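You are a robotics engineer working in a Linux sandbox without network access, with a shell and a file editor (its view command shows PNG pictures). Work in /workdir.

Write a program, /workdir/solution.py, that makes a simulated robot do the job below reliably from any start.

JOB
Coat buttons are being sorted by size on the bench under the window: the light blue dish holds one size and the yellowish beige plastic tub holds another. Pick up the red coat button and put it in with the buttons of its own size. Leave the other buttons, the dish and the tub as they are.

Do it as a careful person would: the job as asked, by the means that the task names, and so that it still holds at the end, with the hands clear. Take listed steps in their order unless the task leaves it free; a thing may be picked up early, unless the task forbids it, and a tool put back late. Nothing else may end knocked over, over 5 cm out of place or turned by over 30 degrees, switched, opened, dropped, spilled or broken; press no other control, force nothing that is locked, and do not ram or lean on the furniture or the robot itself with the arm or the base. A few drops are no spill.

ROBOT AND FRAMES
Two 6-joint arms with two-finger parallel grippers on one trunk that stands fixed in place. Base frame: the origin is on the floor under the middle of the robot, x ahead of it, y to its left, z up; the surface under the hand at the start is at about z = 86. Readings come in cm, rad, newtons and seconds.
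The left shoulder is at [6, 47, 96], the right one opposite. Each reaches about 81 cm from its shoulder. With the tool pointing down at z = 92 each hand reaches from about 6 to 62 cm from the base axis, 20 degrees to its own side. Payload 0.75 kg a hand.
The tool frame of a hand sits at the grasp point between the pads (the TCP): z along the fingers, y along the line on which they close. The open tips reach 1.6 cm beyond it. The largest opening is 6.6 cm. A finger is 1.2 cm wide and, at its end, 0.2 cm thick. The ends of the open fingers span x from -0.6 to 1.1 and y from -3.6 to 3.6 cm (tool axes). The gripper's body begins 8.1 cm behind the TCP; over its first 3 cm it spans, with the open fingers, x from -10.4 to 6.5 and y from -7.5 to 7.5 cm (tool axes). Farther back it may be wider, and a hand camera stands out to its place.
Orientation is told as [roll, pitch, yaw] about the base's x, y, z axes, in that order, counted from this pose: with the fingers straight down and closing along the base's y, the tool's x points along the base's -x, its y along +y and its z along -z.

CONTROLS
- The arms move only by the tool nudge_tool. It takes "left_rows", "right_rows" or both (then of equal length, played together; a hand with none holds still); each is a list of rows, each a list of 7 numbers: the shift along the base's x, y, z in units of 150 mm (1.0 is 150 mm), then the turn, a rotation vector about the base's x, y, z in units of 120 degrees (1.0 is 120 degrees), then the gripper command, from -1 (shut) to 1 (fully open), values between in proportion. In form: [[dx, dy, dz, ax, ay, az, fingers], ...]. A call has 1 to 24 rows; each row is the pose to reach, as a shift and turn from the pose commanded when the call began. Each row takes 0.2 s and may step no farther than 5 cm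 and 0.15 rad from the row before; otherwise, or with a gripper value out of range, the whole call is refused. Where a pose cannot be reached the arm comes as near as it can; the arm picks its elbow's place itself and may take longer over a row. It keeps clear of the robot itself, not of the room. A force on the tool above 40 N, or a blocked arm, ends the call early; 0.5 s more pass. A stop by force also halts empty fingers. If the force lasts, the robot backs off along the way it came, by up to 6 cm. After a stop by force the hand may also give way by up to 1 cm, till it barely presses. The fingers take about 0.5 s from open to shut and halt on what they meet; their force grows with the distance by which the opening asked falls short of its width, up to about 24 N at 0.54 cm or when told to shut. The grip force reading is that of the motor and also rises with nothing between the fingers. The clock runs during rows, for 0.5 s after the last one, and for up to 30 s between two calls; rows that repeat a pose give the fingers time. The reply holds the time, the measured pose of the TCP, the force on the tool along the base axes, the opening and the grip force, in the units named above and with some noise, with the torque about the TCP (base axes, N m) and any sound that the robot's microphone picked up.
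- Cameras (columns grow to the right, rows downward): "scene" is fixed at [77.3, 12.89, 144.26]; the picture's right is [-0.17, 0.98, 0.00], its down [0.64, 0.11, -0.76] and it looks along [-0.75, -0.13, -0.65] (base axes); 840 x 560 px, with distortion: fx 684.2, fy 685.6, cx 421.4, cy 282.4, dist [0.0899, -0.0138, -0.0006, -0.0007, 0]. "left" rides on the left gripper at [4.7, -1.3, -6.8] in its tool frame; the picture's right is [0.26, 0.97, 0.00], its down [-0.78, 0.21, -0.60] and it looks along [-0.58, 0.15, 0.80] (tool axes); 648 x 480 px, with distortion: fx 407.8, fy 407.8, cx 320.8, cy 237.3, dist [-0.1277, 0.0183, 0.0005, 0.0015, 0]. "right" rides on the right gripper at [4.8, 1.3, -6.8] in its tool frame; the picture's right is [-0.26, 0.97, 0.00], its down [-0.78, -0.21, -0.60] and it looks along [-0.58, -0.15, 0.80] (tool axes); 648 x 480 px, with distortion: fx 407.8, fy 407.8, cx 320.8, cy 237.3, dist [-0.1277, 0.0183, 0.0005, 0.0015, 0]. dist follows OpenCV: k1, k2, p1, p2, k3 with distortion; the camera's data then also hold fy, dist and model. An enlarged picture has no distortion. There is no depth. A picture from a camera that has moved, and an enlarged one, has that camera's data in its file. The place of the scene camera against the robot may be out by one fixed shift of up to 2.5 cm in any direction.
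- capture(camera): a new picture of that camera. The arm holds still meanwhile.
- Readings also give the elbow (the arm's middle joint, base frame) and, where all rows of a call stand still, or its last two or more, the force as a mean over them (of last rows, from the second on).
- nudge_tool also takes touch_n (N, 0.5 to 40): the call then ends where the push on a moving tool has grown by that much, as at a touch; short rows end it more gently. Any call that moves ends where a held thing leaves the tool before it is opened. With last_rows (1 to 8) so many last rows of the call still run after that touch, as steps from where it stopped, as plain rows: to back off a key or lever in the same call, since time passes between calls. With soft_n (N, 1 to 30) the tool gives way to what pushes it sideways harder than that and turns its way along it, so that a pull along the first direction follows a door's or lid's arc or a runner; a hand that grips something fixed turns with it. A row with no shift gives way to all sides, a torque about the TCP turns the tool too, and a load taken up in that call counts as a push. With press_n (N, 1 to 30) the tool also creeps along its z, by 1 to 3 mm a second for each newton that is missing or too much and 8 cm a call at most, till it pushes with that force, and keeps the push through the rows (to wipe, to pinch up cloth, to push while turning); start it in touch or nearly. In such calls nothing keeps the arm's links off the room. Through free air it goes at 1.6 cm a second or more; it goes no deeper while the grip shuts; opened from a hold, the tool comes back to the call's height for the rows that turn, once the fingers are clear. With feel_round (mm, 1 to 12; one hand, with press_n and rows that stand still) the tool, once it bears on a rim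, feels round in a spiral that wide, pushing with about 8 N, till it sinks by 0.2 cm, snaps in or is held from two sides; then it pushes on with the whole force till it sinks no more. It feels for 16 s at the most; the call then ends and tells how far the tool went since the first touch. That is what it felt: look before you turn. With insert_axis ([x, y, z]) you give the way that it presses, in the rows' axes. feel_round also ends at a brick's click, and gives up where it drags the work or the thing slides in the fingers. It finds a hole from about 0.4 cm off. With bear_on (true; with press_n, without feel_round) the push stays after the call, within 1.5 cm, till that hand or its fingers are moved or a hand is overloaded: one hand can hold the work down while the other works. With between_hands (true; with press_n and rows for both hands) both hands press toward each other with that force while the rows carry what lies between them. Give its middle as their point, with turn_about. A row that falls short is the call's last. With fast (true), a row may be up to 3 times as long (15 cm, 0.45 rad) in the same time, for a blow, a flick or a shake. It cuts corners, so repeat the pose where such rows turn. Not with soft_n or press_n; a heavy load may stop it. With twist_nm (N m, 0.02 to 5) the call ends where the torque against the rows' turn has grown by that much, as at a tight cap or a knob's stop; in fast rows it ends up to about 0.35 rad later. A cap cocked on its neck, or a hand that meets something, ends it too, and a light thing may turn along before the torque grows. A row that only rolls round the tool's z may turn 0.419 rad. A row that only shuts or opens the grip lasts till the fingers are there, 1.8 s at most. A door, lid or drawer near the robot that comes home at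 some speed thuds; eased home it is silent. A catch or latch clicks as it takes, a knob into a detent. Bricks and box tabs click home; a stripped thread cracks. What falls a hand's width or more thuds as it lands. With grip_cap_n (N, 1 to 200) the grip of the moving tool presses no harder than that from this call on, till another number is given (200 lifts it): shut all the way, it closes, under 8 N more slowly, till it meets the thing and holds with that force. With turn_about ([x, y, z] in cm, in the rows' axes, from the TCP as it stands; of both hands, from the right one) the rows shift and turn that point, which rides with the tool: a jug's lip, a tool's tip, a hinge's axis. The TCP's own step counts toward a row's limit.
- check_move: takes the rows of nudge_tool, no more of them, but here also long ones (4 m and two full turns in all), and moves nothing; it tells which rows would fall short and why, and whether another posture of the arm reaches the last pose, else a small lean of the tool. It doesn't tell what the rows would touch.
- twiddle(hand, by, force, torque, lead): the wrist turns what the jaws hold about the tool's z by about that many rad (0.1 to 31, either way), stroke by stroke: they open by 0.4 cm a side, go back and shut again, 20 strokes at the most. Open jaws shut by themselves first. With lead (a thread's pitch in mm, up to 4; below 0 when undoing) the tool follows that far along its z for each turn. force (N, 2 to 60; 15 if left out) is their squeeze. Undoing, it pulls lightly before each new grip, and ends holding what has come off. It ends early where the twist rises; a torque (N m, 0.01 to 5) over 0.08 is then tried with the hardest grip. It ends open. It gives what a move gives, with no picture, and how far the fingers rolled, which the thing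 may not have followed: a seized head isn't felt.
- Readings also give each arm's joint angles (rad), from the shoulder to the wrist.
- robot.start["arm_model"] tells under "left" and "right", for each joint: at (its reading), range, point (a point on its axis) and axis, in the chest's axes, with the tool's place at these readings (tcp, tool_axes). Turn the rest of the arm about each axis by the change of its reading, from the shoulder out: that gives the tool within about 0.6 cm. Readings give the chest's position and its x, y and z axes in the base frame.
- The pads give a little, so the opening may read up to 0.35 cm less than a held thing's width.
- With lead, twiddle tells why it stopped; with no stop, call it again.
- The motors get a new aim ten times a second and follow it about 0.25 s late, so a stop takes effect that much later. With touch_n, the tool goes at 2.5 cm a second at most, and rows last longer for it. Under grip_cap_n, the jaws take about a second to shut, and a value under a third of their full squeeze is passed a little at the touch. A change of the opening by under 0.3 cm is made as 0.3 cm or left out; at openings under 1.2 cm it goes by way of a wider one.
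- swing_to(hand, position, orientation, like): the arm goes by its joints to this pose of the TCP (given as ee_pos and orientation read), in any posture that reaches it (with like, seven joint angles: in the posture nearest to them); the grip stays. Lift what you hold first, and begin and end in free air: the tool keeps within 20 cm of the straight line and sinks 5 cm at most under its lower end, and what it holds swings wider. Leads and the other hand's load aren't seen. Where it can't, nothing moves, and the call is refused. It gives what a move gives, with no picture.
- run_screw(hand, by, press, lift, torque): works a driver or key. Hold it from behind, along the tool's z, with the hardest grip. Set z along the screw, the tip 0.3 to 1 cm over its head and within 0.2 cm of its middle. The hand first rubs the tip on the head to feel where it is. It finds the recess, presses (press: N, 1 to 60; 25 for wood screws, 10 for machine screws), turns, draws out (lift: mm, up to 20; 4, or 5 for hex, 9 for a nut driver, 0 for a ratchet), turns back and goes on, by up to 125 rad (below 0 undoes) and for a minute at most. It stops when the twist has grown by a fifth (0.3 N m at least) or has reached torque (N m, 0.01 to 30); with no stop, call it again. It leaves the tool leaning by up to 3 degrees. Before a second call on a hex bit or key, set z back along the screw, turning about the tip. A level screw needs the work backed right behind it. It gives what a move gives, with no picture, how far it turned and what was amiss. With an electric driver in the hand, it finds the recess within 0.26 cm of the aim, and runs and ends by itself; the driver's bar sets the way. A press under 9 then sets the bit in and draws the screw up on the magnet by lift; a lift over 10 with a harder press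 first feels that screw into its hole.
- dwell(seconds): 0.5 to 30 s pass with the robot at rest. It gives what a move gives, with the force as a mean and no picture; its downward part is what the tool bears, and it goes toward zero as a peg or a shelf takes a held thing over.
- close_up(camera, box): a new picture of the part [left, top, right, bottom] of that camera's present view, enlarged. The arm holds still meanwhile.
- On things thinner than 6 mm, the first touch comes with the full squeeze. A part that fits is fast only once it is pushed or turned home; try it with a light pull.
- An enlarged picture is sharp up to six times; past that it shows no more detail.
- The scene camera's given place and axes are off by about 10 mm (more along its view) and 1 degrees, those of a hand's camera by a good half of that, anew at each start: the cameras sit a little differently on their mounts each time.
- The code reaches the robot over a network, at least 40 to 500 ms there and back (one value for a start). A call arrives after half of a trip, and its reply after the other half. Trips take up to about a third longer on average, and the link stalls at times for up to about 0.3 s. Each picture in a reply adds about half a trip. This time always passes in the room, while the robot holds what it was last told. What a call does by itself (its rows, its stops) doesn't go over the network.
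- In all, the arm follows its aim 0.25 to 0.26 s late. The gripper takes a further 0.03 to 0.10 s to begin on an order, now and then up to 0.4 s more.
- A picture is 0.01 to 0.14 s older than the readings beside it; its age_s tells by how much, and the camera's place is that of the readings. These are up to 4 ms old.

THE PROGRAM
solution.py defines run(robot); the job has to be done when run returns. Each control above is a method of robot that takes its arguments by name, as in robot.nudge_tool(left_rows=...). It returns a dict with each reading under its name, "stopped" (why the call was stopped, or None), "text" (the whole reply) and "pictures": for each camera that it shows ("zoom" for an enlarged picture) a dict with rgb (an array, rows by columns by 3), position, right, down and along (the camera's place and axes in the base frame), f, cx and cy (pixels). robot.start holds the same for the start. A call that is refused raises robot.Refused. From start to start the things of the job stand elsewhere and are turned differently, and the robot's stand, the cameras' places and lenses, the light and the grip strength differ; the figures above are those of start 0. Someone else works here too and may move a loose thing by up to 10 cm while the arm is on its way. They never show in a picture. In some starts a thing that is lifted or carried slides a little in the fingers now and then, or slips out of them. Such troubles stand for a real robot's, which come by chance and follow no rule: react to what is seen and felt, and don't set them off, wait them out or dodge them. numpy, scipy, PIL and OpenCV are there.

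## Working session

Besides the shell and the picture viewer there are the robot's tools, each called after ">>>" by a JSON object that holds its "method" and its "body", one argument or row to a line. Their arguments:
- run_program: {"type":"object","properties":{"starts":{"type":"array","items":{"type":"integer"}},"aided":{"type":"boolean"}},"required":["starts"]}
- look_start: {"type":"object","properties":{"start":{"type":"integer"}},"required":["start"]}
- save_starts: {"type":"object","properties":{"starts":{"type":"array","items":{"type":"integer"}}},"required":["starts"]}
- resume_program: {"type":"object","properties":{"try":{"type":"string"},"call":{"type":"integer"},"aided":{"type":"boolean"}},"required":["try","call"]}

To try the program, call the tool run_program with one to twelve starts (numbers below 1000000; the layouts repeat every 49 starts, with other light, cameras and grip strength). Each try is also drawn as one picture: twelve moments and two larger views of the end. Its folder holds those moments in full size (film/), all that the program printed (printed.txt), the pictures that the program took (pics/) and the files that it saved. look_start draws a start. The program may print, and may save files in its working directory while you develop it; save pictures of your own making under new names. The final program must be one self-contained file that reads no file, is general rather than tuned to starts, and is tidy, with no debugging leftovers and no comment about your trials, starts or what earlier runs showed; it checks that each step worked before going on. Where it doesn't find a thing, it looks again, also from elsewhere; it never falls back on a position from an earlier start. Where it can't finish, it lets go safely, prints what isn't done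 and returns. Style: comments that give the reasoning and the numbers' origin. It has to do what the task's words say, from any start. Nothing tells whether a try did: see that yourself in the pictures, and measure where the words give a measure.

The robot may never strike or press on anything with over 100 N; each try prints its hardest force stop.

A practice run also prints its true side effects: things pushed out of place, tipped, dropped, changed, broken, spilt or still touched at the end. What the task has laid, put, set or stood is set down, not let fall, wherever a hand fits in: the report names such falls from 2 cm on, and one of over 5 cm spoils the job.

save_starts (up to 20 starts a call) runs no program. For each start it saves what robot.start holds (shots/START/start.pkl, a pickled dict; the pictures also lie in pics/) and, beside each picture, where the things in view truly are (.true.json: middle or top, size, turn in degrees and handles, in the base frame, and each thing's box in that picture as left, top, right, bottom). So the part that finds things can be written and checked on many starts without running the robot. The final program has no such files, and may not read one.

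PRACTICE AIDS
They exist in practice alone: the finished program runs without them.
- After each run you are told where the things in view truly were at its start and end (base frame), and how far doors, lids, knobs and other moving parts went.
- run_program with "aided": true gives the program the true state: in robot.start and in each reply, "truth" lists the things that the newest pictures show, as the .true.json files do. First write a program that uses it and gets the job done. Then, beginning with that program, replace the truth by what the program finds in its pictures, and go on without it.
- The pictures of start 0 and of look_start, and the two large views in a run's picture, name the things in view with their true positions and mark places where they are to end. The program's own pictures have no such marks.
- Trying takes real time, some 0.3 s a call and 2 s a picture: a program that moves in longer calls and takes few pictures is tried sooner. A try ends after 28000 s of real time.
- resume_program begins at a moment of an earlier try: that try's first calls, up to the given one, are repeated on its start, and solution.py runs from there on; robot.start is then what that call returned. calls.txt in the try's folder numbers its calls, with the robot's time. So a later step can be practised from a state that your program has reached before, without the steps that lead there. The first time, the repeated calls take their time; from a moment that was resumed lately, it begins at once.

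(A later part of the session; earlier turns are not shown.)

View /workdir/dev/m1.png

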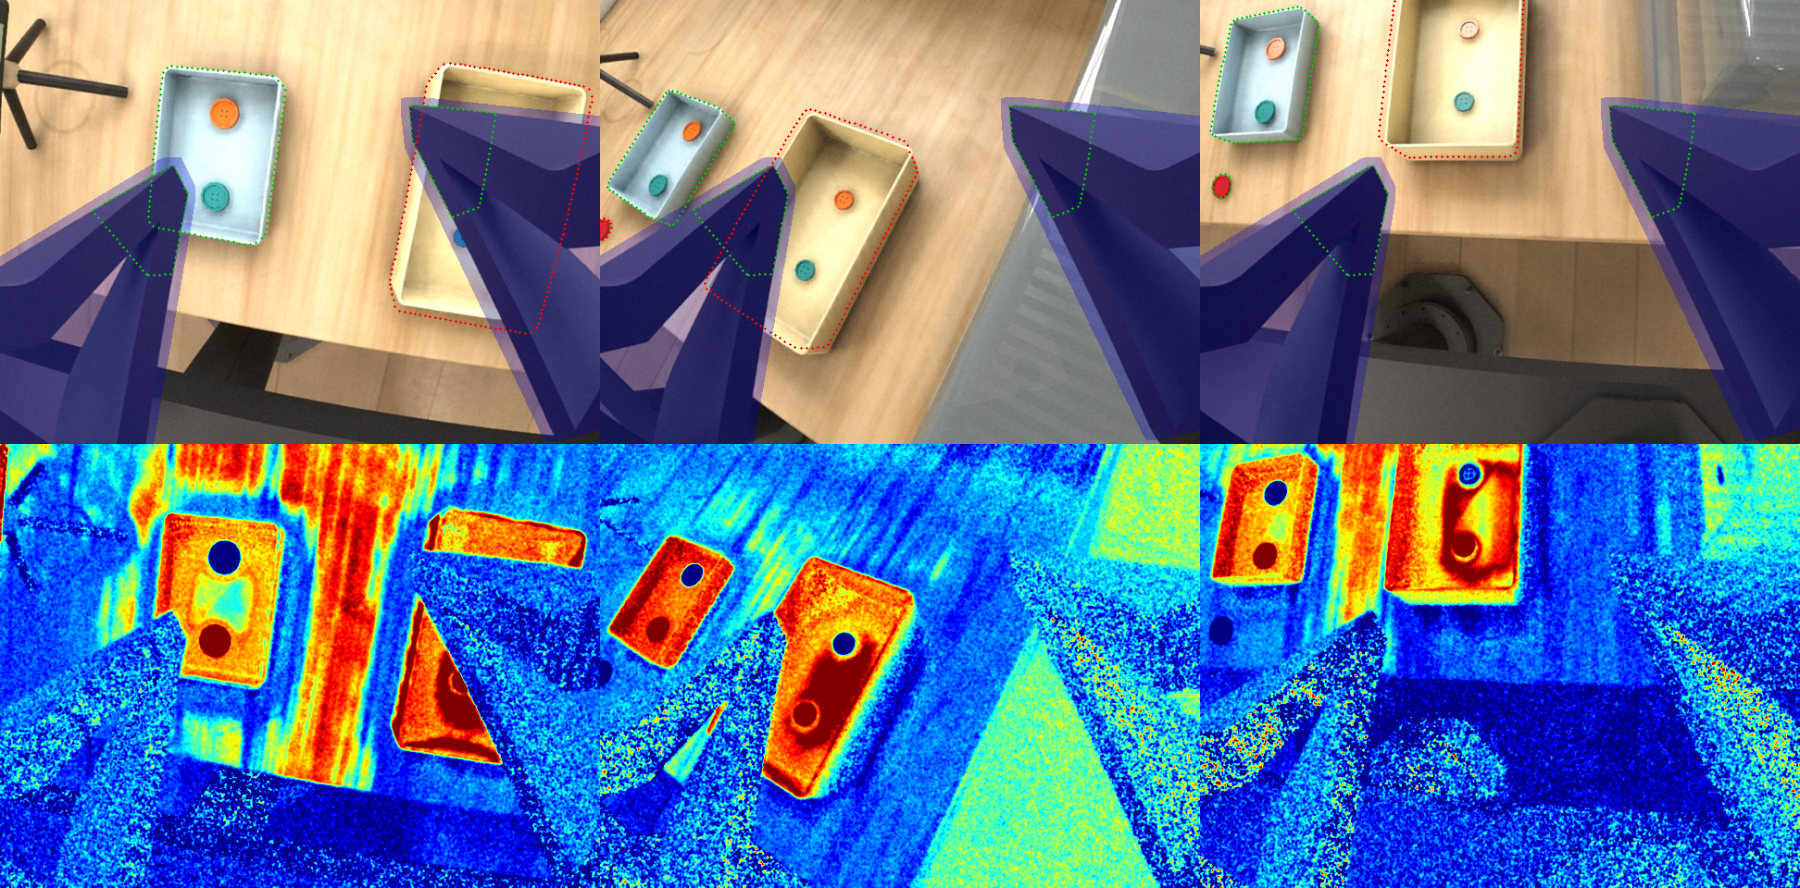

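```bash
cd /workdir; ls; ls src dev runs; wc -l src/*.py; cat src/a_head.py src/b_arm.py
```

```text
dev
pics
runs
shots
solution.py
src
start0
dev:
ba.py
build.sh
exp1.py
exp2.py
exp3.py
exp4.py
fing.py
fing2.py
fit.py
kin.py
lib.py
logwrap.py
m1.png
m2.png
mont.py
off.py
t1.py
t10.py
t11.py
t12.py
t13.py
t2.py
t3.py
t4.py
t5.py
t6.py
t7.py
t8.py
t9.py
tab.py
tab2.py
tp.py

runs:
003_start7
004_start14
005_start4
007_start12
008_start25
008_start3
008_start33
008_start36
008_start5
008_start6
008_start64
009_start6

src:
a_head.py
b_arm.py
c_view.py
d_world.py
e_plan.py
f_job.py
   95 src/a_head.py
  148 src/b_arm.py
  198 src/c_view.py
  190 src/d_world.py
   86 src/e_plan.py
  276 src/f_job.py
  993 total
"""Put the red coat button in with the buttons of its own size.

The hand works turned half round and leaning outward. Its camera then looks
straight down, and its bulky housing trails behind, away from what stands on
the bench. Dish, tub, button and fingertips are fitted to the pictures together
with the errors of the arm, because a pinch on a rim 0.4 cm high needs
millimetres and the readings alone are out by degrees.

Lengths are in cm, angles in rad, places in the base frame.
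"""
import itertools

import cv2
import numpy as np
from scipy import ndimage
from scipy.spatial import ConvexHull
from scipy.spatial.transform import Rotation

HANDS = ("left", "right")
UP = np.array([0.0, 0.0, 1.0])
BENCH = 86.0        # the work surface, from the robot's description
OPEN = 6.6          # largest opening, from the robot's description
THICK = 0.4         # thickness of a coat button
FLOOR = 0.4         # a tray's buttons lie this far above the bench
WALL = 0.3          # thickness of a tray's wall
PLAY = 1.4          # how much wider than the button the fingers are opened to take it
HOVER = 12.0        # height above the bench from which the fingertips come down in a straight line
TRAVEL = BENCH + 25     # the hands start about this high, clear of what stands on the bench
TRAYS = {"dish": (15.0, 11.0, 3.0), "tub": (20.0, 12.0, 5.0)}   # outer length, width, height


class Setback(Exception):
    """A step did not work, but may at another attempt."""


class Impasse(Exception):
    """The job cannot be done."""


def turn(vector):
    return Rotation.from_rotvec(vector).as_matrix()


def about(axis, angle):
    """Rotation matrices about the x, y or z axis (0, 1, 2), for one angle or an array of them."""
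    cos, sin = np.cos(angle), np.sin(angle)
    i, j = (axis + 1) % 3, (axis + 2) % 3
    out = np.zeros(np.shape(angle) + (3, 3))
    out[..., axis, axis] = 1
    out[..., i, i], out[..., j, j], out[..., j, i], out[..., i, j] = cos, cos, sin, -sin
    return out


def unit(vector):
    return vector / np.linalg.norm(vector, axis=-1, keepdims=True)


def camera_pose(picture):
    axes = np.array([picture["right"], picture["down"], picture["along"]], float).T
    return np.array(picture["position"], float), Rotation.from_matrix(axes).as_matrix()


def prism(outline, height):
    return np.vstack([np.c_[outline, np.full(len(outline), z)] for z in (0.0, height)])


def circle(radius, count=24):
    angle = np.arange(count) * 2 * np.pi / count
    return radius * np.c_[np.cos(angle), np.sin(angle)]


def tray_shape(name):
    """Corner points of a tray: a box whose upright edges are rounded to 0.9 cm."""
    length, width, height = TRAYS[name]
    arc = circle(0.9, 20) @ about(2, np.pi / 20)[:2, :2]
    return prism(arc + np.sign(arc) * [length / 2 - 0.9, width / 2 - 0.9], height)


# The last 2.5 cm of one finger in tool axes, y counted from its pad, as the hand cameras show it:
# four corners of the tip, then the same four edges farther up.
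FINGER = np.array([[-0.21, -0.02, 1.64], [-0.26, 0.17, 1.60], [0.76, 0.00, 1.68], [0.76, 0.15, 1.70],
                   [-1.07, 0.22, -0.80], [-0.85, 0.82, -0.90], [1.38, 0.00, -0.90], [1.27, 1.17, -0.78]])


def finger_shape(width, side, length=2.5):
    points = np.vstack([FINGER[:4], FINGER[:4] + (FINGER[4:] - FINGER[:4]) * length / 2.5])
    return (points + [0, width / 2, 0]) * [1, side, 1]


# Midway between the fingers' corners that touch the bench first when the hand leans outward.
TIP = FINGER[0] * [1, 0, 1]
# The near face of the gripper's body and its far face 3 cm behind, from the robot's description.
BODY = np.array(list(itertools.product(np.linspace(-10.4, 6.5, 6), np.linspace(-7.5, 7.5, 5), [-8.1, -11.1])))


# ---------------------------------------------------------------------------------------------
# The arms

class Arm:
    """One arm. Postures are six angles: waist, shoulder, elbow, forearm roll, wrist, spin.

    The left arm's angles are mirrored, so that the same formulas serve both arms.
    """

    # Tool axes in a frame whose x runs along the fingers.
    TOOL = about(1, -np.pi / 2) @ np.diag([-1.0, 1.0, -1.0])
    # Half of each joint's dead band: friction holds a joint till its aim is this far ahead. Only
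    # shoulder and elbow need it taken up; the light wrist joints would chatter.
    SLACK = np.array([1.0, 19.0, 5.0, 0.0, 0.0, 0.0]) * 1e-3
    STRAIGHT = 0.42     # least elbow angle: 13 degrees short of straight costs only 0.4 cm of reach

    def __init__(self, robot, hand):
        self.robot, self.hand = robot, hand
        model = robot.start["arm_model"][hand]
        self.side = -np.sign(model["axis"][0][2])       # +1 for the arm on the left
        self.signs = np.array([-self.side, 1, 1, -self.side, 1, -self.side])
        point = np.array(model["point"])
        upper = point[3] - point[1]
        self.shoulder = point[1] + robot.start["chest position"]
        self.lengths = [np.linalg.norm(v) for v in (upper, point[5] - point[3], model["tcp"] - point[5])]
        self.crank = np.arccos(upper[2] / self.lengths[0]) - model["at"][1]     # the upper arm is cranked
        self.low, self.high = np.delete(model["range"], 2, axis=0).T + [[0.1], [-0.1]]
        self.low[2] = self.STRAIGHT + 0.06
        self.read(robot.start)
        self.aim = self.q.copy()        # the posture last commanded
        self.wound = np.zeros(6)        # where each joint stands within its dead band
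        self.grip = OPEN
        place, axes = camera_pose(robot.start["pictures"][hand])
        tcp, tool = self.chain(self.q)[2:]
        self.mount = (place - tcp) @ tool, tool.T @ axes        # the camera in tool axes

    def read(self, reply):
        self.q = np.delete(reply[self.hand + "_joint angles"], 2) * self.signs
        self.width = reply[self.hand + "_width"]

    @property
    def holding(self):
        """Told to shut, but kept apart by more than any slack in the fingers."""
        return self.grip == 0 and self.width > 1.0

    def chain(self, q):
        """Elbow, wrist, TCP and tool axes of one posture or of an array of them."""
        waist, shoulder, elbow, roll, wrist, spin = np.moveaxis(q, -1, 0)
        upper = about(2, waist) @ about(1, shoulder + self.crank - np.pi / 2)
        fore = about(2, waist) @ about(1, shoulder + elbow - np.pi / 2)
        axes = fore @ about(0, roll) @ about(1, wrist) @ about(0, spin) @ self.TOOL
        at_elbow = self.shoulder + self.lengths[0] * upper[..., 0]
        at_wrist = at_elbow + self.lengths[1] * fore[..., 0]
        return at_elbow, at_wrist, at_wrist + self.lengths[2] * axes[..., 2], axes

    def solve(self, tcp, axes):
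        """The elbow-up posture for a pose, or for arrays of them. Out of reach, it falls short."""
        a, b, c = self.lengths
        x, y, z = np.moveaxis(tcp - c * axes[..., 2] - self.shoulder, -1, 0)
        bend = np.arccos(np.clip((x * x + y * y + z * z - a * a - b * b) / (2 * a * b), -1, 1))
        bend = np.maximum(bend, self.STRAIGHT - self.crank)
        rise = np.arctan2(z, np.hypot(x, y)) + np.arctan2(b * np.sin(bend), a + b * np.cos(bend))
        waist = np.arctan2(y, x)
        rest = np.swapaxes(about(2, waist) @ about(1, bend - rise), -1, -2) @ axes @ self.TOOL.T
        return np.stack([waist, np.pi / 2 - rise - self.crank, bend + self.crank,
                         np.arctan2(rest[..., 1, 0], -rest[..., 2, 0]),
                         np.arccos(np.clip(rest[..., 0, 0], -1, 1)),
                         np.arctan2(rest[..., 0, 1], rest[..., 0, 2])], axis=-1)

    def allows(self, q):
        """Within the joints' ranges, and clear of the straight wrist where roll and spin flip over."""
        return np.all((q > self.low) & (q < self.high), axis=-1) & (q[..., 4] > 0.3) & (abs(q[..., 3]) < 1.4)

    def play(self, aims):
        """Command these postures, a row each."""
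        tcp, axes = self.chain(np.array(aims))[2:]
        from_tcp, from_axes = self.chain(self.aim)[2:]
        turns = Rotation.from_matrix(axes @ from_axes.T).as_rotvec(degrees=True)
        rows = np.c_[(tcp - from_tcp) / 15, turns / 120, np.full(len(aims), 2 * self.grip / OPEN - 1)]
        reply = self.robot.nudge_tool(**{self.hand + "_rows": rows.tolist()})
        before = self.q
        self.read(reply)
        self.wound = np.clip(self.wound + (aims[-1] - self.aim) - (self.q - before), -self.SLACK, self.SLACK)
        self.aim = aims[-1]
        if reply["stopped"]:
            self.aim, self.wound = self.q.copy(), np.zeros(6)       # a stop makes the measured pose the aim
            raise Setback(f"the {self.hand} arm stopped: {reply['stopped']}")

    def follow(self, path, step=3.0):
        """Go through these postures, at most `step` cm a row."""
        # Sag and friction make the aim lead the joints. Keeping that lead corrects what the last move
        # missed; 0.15 rad is twice the most that they ever need.
        lead = np.clip(self.aim - self.q, -0.15, 0.15)
        wound, aims = self.wound, [self.aim]
        for before, q in zip([self.q, *path], path):
            # A joint that turns back gets its dead band taken up, short of the far edge by 30 % in
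            # case its friction is less.
            way = np.sign(q - before) * (abs(q - before) > 0.002)
            take_up = way * np.maximum(0.7 * self.SLACK - way * wound, 0)
            lead, wound = lead + take_up, wound + take_up
            aim = q + lead
            aim[2] = max(aim[2], self.STRAIGHT - 0.08)      # past straight, corrections would run away
            aims += self.split(aims[-1], aim, step)
        aims = aims[1:] + aims[-1:]     # the last row twice, to come to rest
        # 20 rows a call keep its turn, which counts from the call's start, under half a turn.
        for first in range(0, len(aims), 20):
            self.play(aims[first:first + 20])

    def split(self, start, end, step):
        """Rows from one posture to another within `step` cm and 0.12 rad each (0.15 is the limit)."""
        for count in itertools.count(2):     # a single row would jerk, and the wrist overshoot
            rows = np.linspace(start, end, count + 1)
            tcp, axes = self.chain(rows)[2:]
            turns = Rotation.from_matrix(axes[1:] @ np.swapaxes(axes[:-1], 1, 2)).magnitude()
            if (np.linalg.norm(np.diff(tcp, axis=0), axis=1).max() <= step and turns.max() <= 0.12
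                    and abs(end - start).max() <= 0.2 * count):
                return list(rows[1:])

    def settle(self, q, within):
        """Correct toward a posture till the readings are within so many cm, and 1 degree."""
        tcp, axes = self.chain(q)[2:]
        for _ in range(6):
            now_tcp, now_axes = self.chain(self.q)[2:]
            if np.linalg.norm(tcp - now_tcp) < within and np.linalg.norm(axes - now_axes) < 0.025:
                return
            self.follow([q])

    def set_grip(self, width):
        """Open or shut to this width. Five rows give the fingers their delay and half a second."""
        self.grip = float(np.clip(width, 0, OPEN))
        self.play([self.aim] * 5)


# A stance is (x, y, z, heading, lean): the fingers close level, with their TIP at x, y, z, and lean out
# along the heading with the camera on top. These functions take one stance or an array of them.

def tool_pose(stance):
    axes = about(2, stance[..., 3]) @ about(1, -stance[..., 4]) @ np.diag([1.0, -1.0, -1.0])
    return stance[..., :3] - axes @ TIP, axes


def raised(stance, height):
    """The stance drawn back upward: nearly along the fingers, which keeps a stretched arm in reach."""
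    heading, lean = stance[..., 3], stance[..., 4]
    back, none = 0.75 * np.tan(lean), np.zeros_like(lean)
    return stance + height * np.stack([-back * np.cos(heading), -back * np.sin(heading), none + 1, none, none], -1)
```

```bash
cd /workdir; cat src/c_view.py
```

```text
# ---------------------------------------------------------------------------------------------
# Pictures

class View:
    """One picture: its camera, and how much each pixel looks like each of the things."""

    WOOD = np.array([220.0, 180.0, 130.0], np.float32)      # the bench's colour in plain light

    def __init__(self, picture):
        self.focus = np.array([picture["f"], picture.get("fy", picture["f"])])
        self.centre = np.array([picture["cx"], picture["cy"]])
        self.dist = np.array(picture.get("dist", np.zeros(5)), float)
        self.pose = camera_pose(picture)
        self.hidden = np.zeros(picture["rgb"].shape[:2], bool)      # what the hand's own fingers cover
        self.fitted = set()         # the things that were found in it
        self.grade(np.ascontiguousarray(picture["rgb"]))

    def grade(self, rgb):
        # The bench is the commonest warm colour in every picture. Scaling it to WOOD takes out the
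        # camera's brightness and colour cast.
        hue, strength, value = np.moveaxis(cv2.cvtColor(rgb, cv2.COLOR_RGB2HSV), 2, 0)
        warm = (hue > 8) & (hue < 23) & (strength > 45) & (strength < 170) & (value > 70) & (value < 252)
        warm &= value > 0.7 * np.percentile(value[warm], 80) if warm.any() else False     # not the floor
        wood = np.median(rgb[warm], axis=0) if warm.sum() > 2000 else self.WOOD
        self.image = cv2.GaussianBlur(rgb.astype(np.float32), (0, 0), 0.7) * np.float32(self.WOOD / wood)
        self.chroma = self.image / (self.image.sum(axis=2, keepdims=True) + 1)
        red, green, blue = np.moveaxis(self.image, 2, 0)
        r, g, b = np.moveaxis(self.chroma, 2, 0)
        lit = self.image.max(axis=2) > 90
        # Each score is 0 on wood, however it is shaded, and about 1 on the thing.
        self.score = {"dish": (b - r + 0.17) / 0.24,
                      "tub": (g - b - 1.25 * (r - g)) / 0.045,
                      "red": (red * self.WOOD[1] / self.WOOD[0] - green) / 130,
                      "fingers": -self.image.max(axis=2) / self.WOOD[0]}
        # Red has no more green than blue, even when glare turns it pink; orange and wood have.
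        self.mask = {"dish": lit & (self.score["dish"] > 0.7),
                     "tub": lit & (self.score["tub"] > 0.6) & (self.score["dish"] < 0.6),
                     "red": (red - green > 35) & (r - g > 0.08) & (green - blue < 0.22 * (red - green))}
        self.wood = lit & (abs(self.score["dish"]) < 0.42) & (self.score["tub"] > -1)

    def project(self, points, pose=None):
        place, axes = pose or self.pose
        seen = (points - place) @ axes
        x, y = np.moveaxis(seen[..., :2] / np.maximum(seen[..., 2:], 0.3), -1, 0)
        k1, k2, p1, p2, k3 = self.dist
        rr = np.minimum(x * x + y * y, 2.0)      # the lens formula folds back far outside the picture
        scale = 1 + rr * (k1 + rr * (k2 + rr * k3))
        shift = np.clip([2 * p1 * x * y + p2 * (rr + 2 * x * x), 2 * p2 * x * y + p1 * (rr + 2 * y * y)], -.1, .1)
        return np.stack([x * scale + shift[0], y * scale + shift[1]], axis=-1) * self.focus + self.centre

    def ground(self, pixels, height):
        """Where the rays through these pixels meet the level plane at this height."""
        flat = ((np.asarray(pixels, float) - self.centre) / self.focus).reshape(-1, 1, 2)
        flat = cv2.undistortPoints(flat, np.eye(3), self.dist)[:, 0]
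        place, axes = self.pose
        rays = np.c_[flat, np.ones(len(flat))] @ axes.T
        return place + rays * (height - place[2]) / np.minimum(rays[:, 2:], -1e-3)

    def cover(self, shapes, margin):
        """The pixels within `margin` of these convex shapes."""
        cover = np.zeros(self.hidden.shape, np.uint8)
        for shape in shapes:
            cv2.fillConvexPoly(cover, cv2.convexHull(self.project(shape).astype(np.int32)), 1)
        return cv2.dilate(cover, np.ones((2 * margin + 1,) * 2)) > 0

    def bench(self, things):
        """The pixels of these things and of the wood that joins them with no edge in between."""
        edges = cv2.Canny(np.clip(self.image[..., 1], 0, 255).astype(np.uint8), 40, 90)
        calm = self.wood & (cv2.dilate(edges, np.ones((3, 3))) == 0)
        labels = ndimage.label(ndimage.binary_erosion(calm | things, iterations=3, border_value=1))[0]
        joined = np.isin(labels, labels[things & (labels > 0)])
        # Stains have edges too, but wood on both sides: they are taken back in.
        return ndimage.binary_dilation(joined, iterations=8) & ndimage.binary_erosion(self.wood | things, iterations=2)

    def pick(self, image, pixels, outside):
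        """The values of an image at these pixels; `outside` off the picture and behind the fingers."""
        image = np.where(self.hidden, outside, image).astype(np.float32)
        return ndimage.map_coordinates(image, [pixels[..., 1], pixels[..., 0]], order=1, cval=outside)

    def outline(self, shape, pose):
        """Points 3 px apart round a convex shape's outline: as mixes of its corners, and normals."""
        seen = (shape - pose[0]) @ pose[1]
        if seen[:, 2].min() < 1.0:
            return np.zeros((0, len(shape))), np.zeros((0, 2))
        flat = seen[:, :2] / seen[:, 2:]
        hull = ConvexHull(flat).vertices
        corner = np.eye(len(shape))
        mixes, ways = [], []
        for a, b in zip(hull, np.roll(hull, -1)):
            count = int(np.clip(np.linalg.norm(flat[a] - flat[b]) * self.focus[0] / 3, 1, 150))
            part = (np.arange(count)[:, None] + 0.5) / count
            mixes.append((1 - part) * corner[a] + part * corner[b])
            ways.append(np.tile(corner[b] - corner[a], (count, 1)))
        mixes, ways = np.vstack(mixes), np.vstack(ways)
        along = unit(self.project((mixes + 1e-3 * ways) @ shape, pose) - self.project(mixes @ shape, pose))
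        return mixes, np.c_[along[:, 1], -along[:, 0]]

    def edges(self, name, pixels, normals, reach):
        """Where a thing's score falls most along each normal, within `reach` px.

        Returns these places, which of them are true edges, and which could be looked at at all.
        """
        offsets = np.arange(-reach - 3, reach + 3.1, 0.5)
        line = self.pick(self.score[name], pixels[:, None] + offsets[:, None] * normals[:, None], np.nan)
        # The mean of 3 px inside less that of 3 px outside.
        fall = sum(np.roll(line, k, axis=1) - np.roll(line, -k, axis=1) for k in range(1, 7))[:, 6:-6] / 6
        fall = np.nan_to_num(fall, nan=-1.0)
        best = fall.argmax(axis=1)
        inner = np.clip(best, 1, fall.shape[1] - 2)
        before, peak, after = (fall[np.arange(len(fall)), inner + k] for k in (-1, 0, 1))
        offset = offsets[6 + inner] + 0.25 * (before - after) / np.minimum(before - 2 * peak + after, -1e-6)
        found = (best == inner) & (peak > 0.2) & (before > 0) & (after > 0)
        return pixels + offset[:, None] * normals, found, fall[:, fall.shape[1] // 2] > -1

    def disc(self, contour, height):
        """Middle, diameter and roundness of the button with this outline, its top at this height.

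        The diameter is taken across the line of sight, where the button's side adds nothing to it.
        """
        points = self.ground(cv2.convexHull(contour)[:, 0], height)[:, :2]
        along = unit(points.mean(axis=0) - self.pose[0][:2] + 1e-6)
        axes = np.array([along, [-along[1], along[0]]])
        low, high = (points @ axes.T).min(axis=0), (points @ axes.T).max(axis=0)
        # The outline runs through the middles of the outermost pixels: half a pixel short each side.
        pixel = (points.mean(axis=0) - self.pose[0][:2]) @ self.pose[1][:2, 2]
        pixel = (pixel + (height - self.pose[0][2]) * self.pose[1][2, 2]) / self.focus[0]
        length, diameter = high - low + pixel
        area = cv2.contourArea(points.astype(np.float32)) if len(points) > 2 else 0.0
        roundness = area / (np.pi / 4 * max(length - pixel, diameter - pixel, 0.1) ** 2)
        return (low + high) / 2 @ axes, diameter, roundness

    def red_discs(self, height=BENCH + THICK):
        """Red things of a button's size that lie amid bench or tray, the roundest first."""
        mask = cv2.morphologyEx((self.mask["red"] & ~self.hidden).astype(np.uint8), cv2.MORPH_CLOSE, np.ones((3, 3)))
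        support = self.wood | self.mask["dish"] | self.mask["tub"] | (self.image.min(axis=2) > 180)
        found = []
        for contour in cv2.findContours(mask, cv2.RETR_EXTERNAL, cv2.CHAIN_APPROX_NONE)[0]:
            if len(contour) < 16:
                continue
            middle, diameter, roundness = self.disc(contour, height)
            ring = np.c_[middle + circle(diameter / 2 + 1.2), np.full(24, height)]
            ring = self.pick(support, self.project(ring), np.nan)
            # Half the ring has to be bench: the red shoes on the rack below it have none round them.
            if 1.2 < diameter < 5 and roundness > 0.35 and np.nansum(ring) >= max(6, 0.5 * np.isfinite(ring).sum()):
                found.append((middle, diameter, roundness))
        return sorted(found, key=lambda disc: -disc[2])

    def find_tray(self, name):
        """A tray's pose (x, y, yaw) to within a cell and 5 degrees, or None if it isn't in view."""
        length, width, height = TRAYS[name]
        # A cell under the tray shows its colour both at the bench's height and at the rim's.
        signs = np.where(self.mask[name], 1.0, -1.0)
        evidence = np.minimum(*(self.pick(signs, self.project(PLAN + UP * z), 0) for z in (BENCH, BENCH + height)))
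        span = np.arange(-28, 29) * CELL
        stencil = np.stack(np.meshgrid(span, span, indexing="ij"), -1)
        yaws, match = np.radians(np.arange(-90, 90, 5)), []
        for yaw in yaws:
            beyond = (abs(stencil @ about(2, yaw)[:2, :2]) - [length / 2, width / 2]).max(axis=2)
            within, outside = (cv2.filter2D(evidence, -1, part / part.sum(), borderType=cv2.BORDER_CONSTANT)
                               for part in (beyond < 0, (beyond > 0) & (beyond < 2)))
            match.append(np.minimum(within, -outside))      # its colour within, and none in a band round it
        k, i, j = np.unravel_index(np.argmax(match), np.shape(match))
        self.match = match[k][i, j]
        return np.r_[PLAN[i, j, :2], yaws[k]] if match[k][i, j] > 0.35 else None

    def buttons_in(self, name, pose):
        """Middle, diameter and roundness of whatever differs in colour from a tray's floor."""
        length, width, _ = TRAYS[name]
        height = BENCH + FLOOR + THICK
        inside = np.ones(self.hidden.shape, bool)
        for z in (height, BENCH + TRAYS[name][2]):      # the floor, as far as it shows through the rim
            corners = np.array([[1, 1], [-1, 1], [-1, -1], [1, -1]]) * [length / 2 - 0.4, width / 2 - 0.4]
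            border = np.vstack([np.linspace(a, b, 8) for a, b in zip(corners, np.roll(corners, -1, axis=0))])
            pixels = self.project(placed(np.c_[border, np.full(len(border), z - BENCH)], pose))
            inside &= cv2.fillPoly(np.zeros(inside.shape, np.uint8), [pixels.astype(np.int32)], 1) > 0
        inside &= ~self.hidden
        if inside.sum() < 200:
            return []
        # Shade shifts the floor's chroma by up to 0.05; a coloured button differs by 0.2.
        odd = np.linalg.norm(self.chroma - np.median(self.chroma[inside], axis=0), axis=2) > 0.09
        odd = cv2.morphologyEx((odd & inside).astype(np.uint8), cv2.MORPH_CLOSE, np.ones((3, 3)))
        contours = cv2.findContours(odd, cv2.RETR_EXTERNAL, cv2.CHAIN_APPROX_NONE)[0]
        within = ndimage.binary_erosion(inside, iterations=2)       # a button cut off would measure small
        discs = [self.disc(contour, height) for contour in contours
                 if len(contour) >= 16 and within[contour[:, 0, 1], contour[:, 0, 0]].all()]
        return [disc for disc in discs if 1.2 < disc[1] < 5 and disc[2] > 0.7]


def placed(shape, pose):
    """A shape stood on the bench at pose = (x, y, yaw)."""
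    return shape @ about(2, pose[2]).T + [pose[0], pose[1], BENCH]


# The plan of all that the arms can reach, in cells of half a centimetre.
CELL = 0.5
PLAN = np.stack(np.meshgrid(np.arange(10, 90, CELL), np.arange(-65, 65, CELL), [0.0], indexing="ij"), -1)[:, :, 0]
```

```bash
cd /workdir; cat src/d_world.py
```

```text
# ---------------------------------------------------------------------------------------------
# What is known

class World:
    """Where the things are and how the arms err, kept as one Kalman filter over all pictures."""

    # The spread of each unknown before it is seen.
    # An arm: its six joints' offsets (together the stated 2 to 6 degrees, most of it in the wrist), then
    # turn and shift of its camera on the mount (stated: a good half of 1 degree and 1 cm).
    ARM = [0.015] * 3 + [0.04] * 3 + [0.005] * 3 + [0.5] * 3
    SPREAD = {"left": ARM, "right": ARM,
              "wobble": [0.007] * 3 + [0.2] * 3 + [0.05],       # turn, shift, opening: new in each picture
              "dish": [10, 10, 1], "tub": [10, 10, 1],          # x, y, yaw
              "red": [10, 10], "size": [0.5]}                   # x, y; the red button's diameter

    def __init__(self):
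        ends = np.cumsum([len(spread) for spread in self.SPREAD.values()])
        self.slot = {name: slice(end - len(spread), end) for (name, spread), end in zip(self.SPREAD.items(), ends)}
        self.state = np.zeros(ends[-1])
        self.cov = np.diag(np.concatenate(list(self.SPREAD.values())) ** 2)
        self.known = set()
        self.others = {name: [] for name in TRAYS}      # each tray's buttons: middle in its axes, diameter
        self.bare = np.zeros(PLAN.shape[:2])            # the pictures' votes for bare bench, less those against

    def __getitem__(self, name):
        return self.state[self.slot[name]]

    def forgetting(self, name, value):
        """State and covariance with all that was learnt about one unknown replaced by a guess."""
        state, cov, slot = self.state.copy(), self.cov.copy(), self.slot[name]
        state[slot], cov[slot], cov[:, slot] = value, 0, 0
        cov[slot, slot] = np.diag(np.square(self.SPREAD[name]))
        return state, cov

    def tool(self, arm, state=None):
        """Where the TCP truly is, and the true tool axes."""
        state = self.state if state is None else state
        tcp, axes = arm.chain(arm.q + state[self.slot[arm.hand]][:6])[2:]
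        wobble = state[self.slot["wobble"]]
        return tcp + wobble[3:6], turn(wobble[:3]) @ axes

    def posture(self, arm, tcp, axes):
        """The readings at which the tool truly has this pose."""
        wobble = self["wobble"]
        return arm.solve(tcp - wobble[3:6], turn(-wobble[:3]) @ axes) - self[arm.hand][:6]

    def scene(self, arm, name, state):
        """The camera's true pose, and a thing's convex parts."""
        tcp, axes = self.tool(arm, state)
        error = state[self.slot[arm.hand]]
        pose = tcp + axes @ (arm.mount[0] + error[9:]), axes @ turn(error[6:9]) @ arm.mount[1]
        if name == "fingers":
            width = arm.width + state[self.slot["wobble"]][6]
            return pose, [finger_shape(width, side) @ axes.T + tcp for side in (-1, 1)]
        if name == "red":
            disc = prism(circle(state[self.slot["size"]][0] / 2), THICK)
            return pose, [disc + [*state[self.slot["red"]], self.level(state[self.slot["red"]])]]
        return pose, [placed(tray_shape(name), state[self.slot[name]])]

    def fit(self, view, arm, name, reach, guess=None, moved=False):
        """Snap a thing's outline to the edges within `reach` px, and learn from it if it fits.

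        The outline starts at `guess`, if given. With `moved`, the thing's earlier place is forgotten.
        """
        prior, cov = self.forgetting(name, guess) if moved else (self.state, self.cov)
        state, firmness = prior.copy(), np.linalg.inv(cov)
        if guess is not None:
            state[self.slot[name]] = guess
        steps = 1e-3 * np.sqrt(np.diag(cov))
        # An edge is good to 1.5 px. The tub's colour is so near the bench's that whole sides may slip.
        blur, trust = (4.0, 0.25) if name == "tub" else (1.5, 1.0)
        for reach in np.round(np.geomspace(reach, 2 * blur, 6)):
            pose, parts = self.scene(arm, name, state)
            matches, visible = [], 0
            for part in parts:
                mixes, normals = view.outline(part, pose)
                edges, found, seen = view.edges(name, view.project(mixes @ part, pose), normals, reach)
                if name == "fingers":       # the outline's far end is where the model ends, not the finger
                    seen &= mixes[:, :4].sum(axis=1) > 0.1
                visible += seen.sum()
                matches.append([array[found & seen] for array in (mixes, edges, normals)])

            def misses(trial):
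                pose, parts = self.scene(arm, name, trial)
                return np.concatenate([((view.project(mixes @ part, pose) - edges) * normals).sum(axis=1)
                                       for part, (mixes, edges, normals) in zip(parts, matches)])

            miss = misses(state)
            if len(miss) < 16:
                return False
            slopes = np.array([misses(state + step) - miss for step in np.diag(steps)]).T / steps
            change = np.zeros(len(state))
            for _ in range(4):
                weights = trust / (max(blur, reach / 4) ** 2 + 3 * (miss + slopes @ change) ** 2)   # Cauchy
                total = firmness + slopes.T @ (slopes * weights[:, None])
                change = np.linalg.solve(total, firmness @ (prior - state) - slopes.T @ (weights * miss))
            state += change
        share = (abs(misses(state)) < blur).sum() / visible
        surprise = (state - prior) @ firmness @ (state - prior)
        self.report = name, visible, share, surprise
        # A picture fixes about seven numbers, so chance gives a surprise over 30 once in 10000 times.
        if share < 0.75 or surprise > 30:
            return False
        self.state, self.cov = state, np.linalg.inv(total)
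        view.fitted.add(name)
        view.pose = self.scene(arm, name, state)[0]
        return True

    def learn(self, view, arm):
        """Fit all that a picture from this arm's camera shows."""
        self.state, self.cov = self.forgetting("wobble", 0)
        self.fit_fingers(view, arm)
        view.pose = self.scene(arm, "fingers", self.state)[0]
        tcp, axes = self.tool(arm)
        in_hand = [finger_shape(arm.width, side, 7.0) @ axes.T + tcp for side in (-1, 1)]
        if arm.holding:
            in_hand.append(prism(circle(self["size"][0] / 2 + 0.5), THICK) + tcp + axes @ TIP)
        view.hidden = view.cover(in_hand, 8)
        # The readings may be out by 1.2 cm at the fingertips and by 4 degrees farther off.
        reach = max(1.2 / (view.pose[0][2] - BENCH), 0.07) * view.focus[0]
        for name in [*TRAYS] + ["red"] * (not arm.holding):
            if name not in self.known or not self.fit(view, arm, name, reach):
                self.find_anew(view, arm, name)
        if view.fitted - {"fingers"}:
            # Older votes fade, so that a thing that has been moved comes to show where it is now.
            flat = view.cover([self.scene(arm, name, self.state)[1][0] for name in self.known - set(HANDS)], 12)
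            votes = view.pick(np.where(view.bench(flat), 1.0, -1.0), view.project(PLAN + UP * (BENCH + 1)), 0)
            self.bare += votes - 0.2 * abs(votes) * self.bare

    def fit_fingers(self, view, arm):
        # The camera may sit 1.5 cm off on its mount, which is 60 px at the fingertips.
        if self.fit(view, arm, "fingers", 10 if arm.hand in self.known else 60):
            self.known.add(arm.hand)

    def find_anew(self, view, arm, name):
        """Search the whole picture for a thing that hasn't been seen yet, or may have been moved."""
        if name == "red":
            discs = view.red_discs()
            guess = discs[0][0] if discs else None
            if discs and name not in self.known:
                self.state, self.cov = self.forgetting("size", discs[0][1])
        else:
            guess = view.find_tray(name)
        tries = [False, True] if name in self.known else [True]
        if guess is not None and any(self.fit(view, arm, name, 28, guess, moved) for moved in tries):
            self.known.add(name)

    def beyond(self, name, points):
        """How far these points lie outside a tray's outline, in plan; below 0 within it."""
        pose = self[name]
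        over = abs((points[..., :2] - pose[:2]) @ about(2, pose[2])[:2, :2]) - np.divide(TRAYS[name][:2], 2)
        return np.linalg.norm(np.maximum(over, 0), axis=-1) + np.minimum(over.max(axis=-1), 0)

    def tray_at(self, point):
        return next((name for name in TRAYS if name in self.known and self.beyond(name, point) < 0), None)

    def level(self, point):
        """The height of what a button would lie on at this place."""
        return BENCH + (FLOOR if self.tray_at(point) else 0)

    def low_room(self, points):
        """The distance from these points to the nearest wall of a tray, or button in one."""
        room = np.full(points.shape[:-1], np.inf)
        above = points[..., 2] - BENCH
        for name in self.known & set(TRAYS):
            aside = abs(self.beyond(name, points) + WALL / 2) - WALL / 2
            room = np.minimum(room, np.hypot(np.maximum(aside, 0), np.maximum(above - TRAYS[name][2], 0)))
            for middle, diameter in self.others[name]:
                aside = np.linalg.norm(points[..., :2] - placed(middle, self[name])[:2], axis=-1) - diameter / 2
                room = np.minimum(room, np.hypot(np.maximum(aside, 0), np.maximum(above - FLOOR - THICK, 0)))
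        return room

    def tall(self):
        """The cells of PLAN on which something else stands; how high it is, the pictures don't tell."""
        # Only what lies behind bare bench stands on it; nearer are the floor and the robot's own stand.
        taken = (self.bare < 0) & np.maximum.accumulate(self.bare > 0.5) & (self.tray_room(PLAN) > 2)
        return ndimage.binary_opening(taken, np.ones((2, 2)))

    def tray_room(self, points):
        rooms = [self.beyond(name, points) for name in self.known & set(TRAYS)]
        return np.min(rooms + [np.full(points.shape[:-1], 99.0)], axis=0)


def distance_to(cells, points):
    """The distance in plan from points to the nearest of these cells of PLAN."""
    field = ndimage.distance_transform_edt(~cells) * CELL if cells.any() else np.full(cells.shape, 99.0)
    index = np.moveaxis((points[..., :2] - PLAN[0, 0, :2]) / CELL, -1, 0)
    return ndimage.map_coordinates(field, index, order=1, mode="nearest")
```

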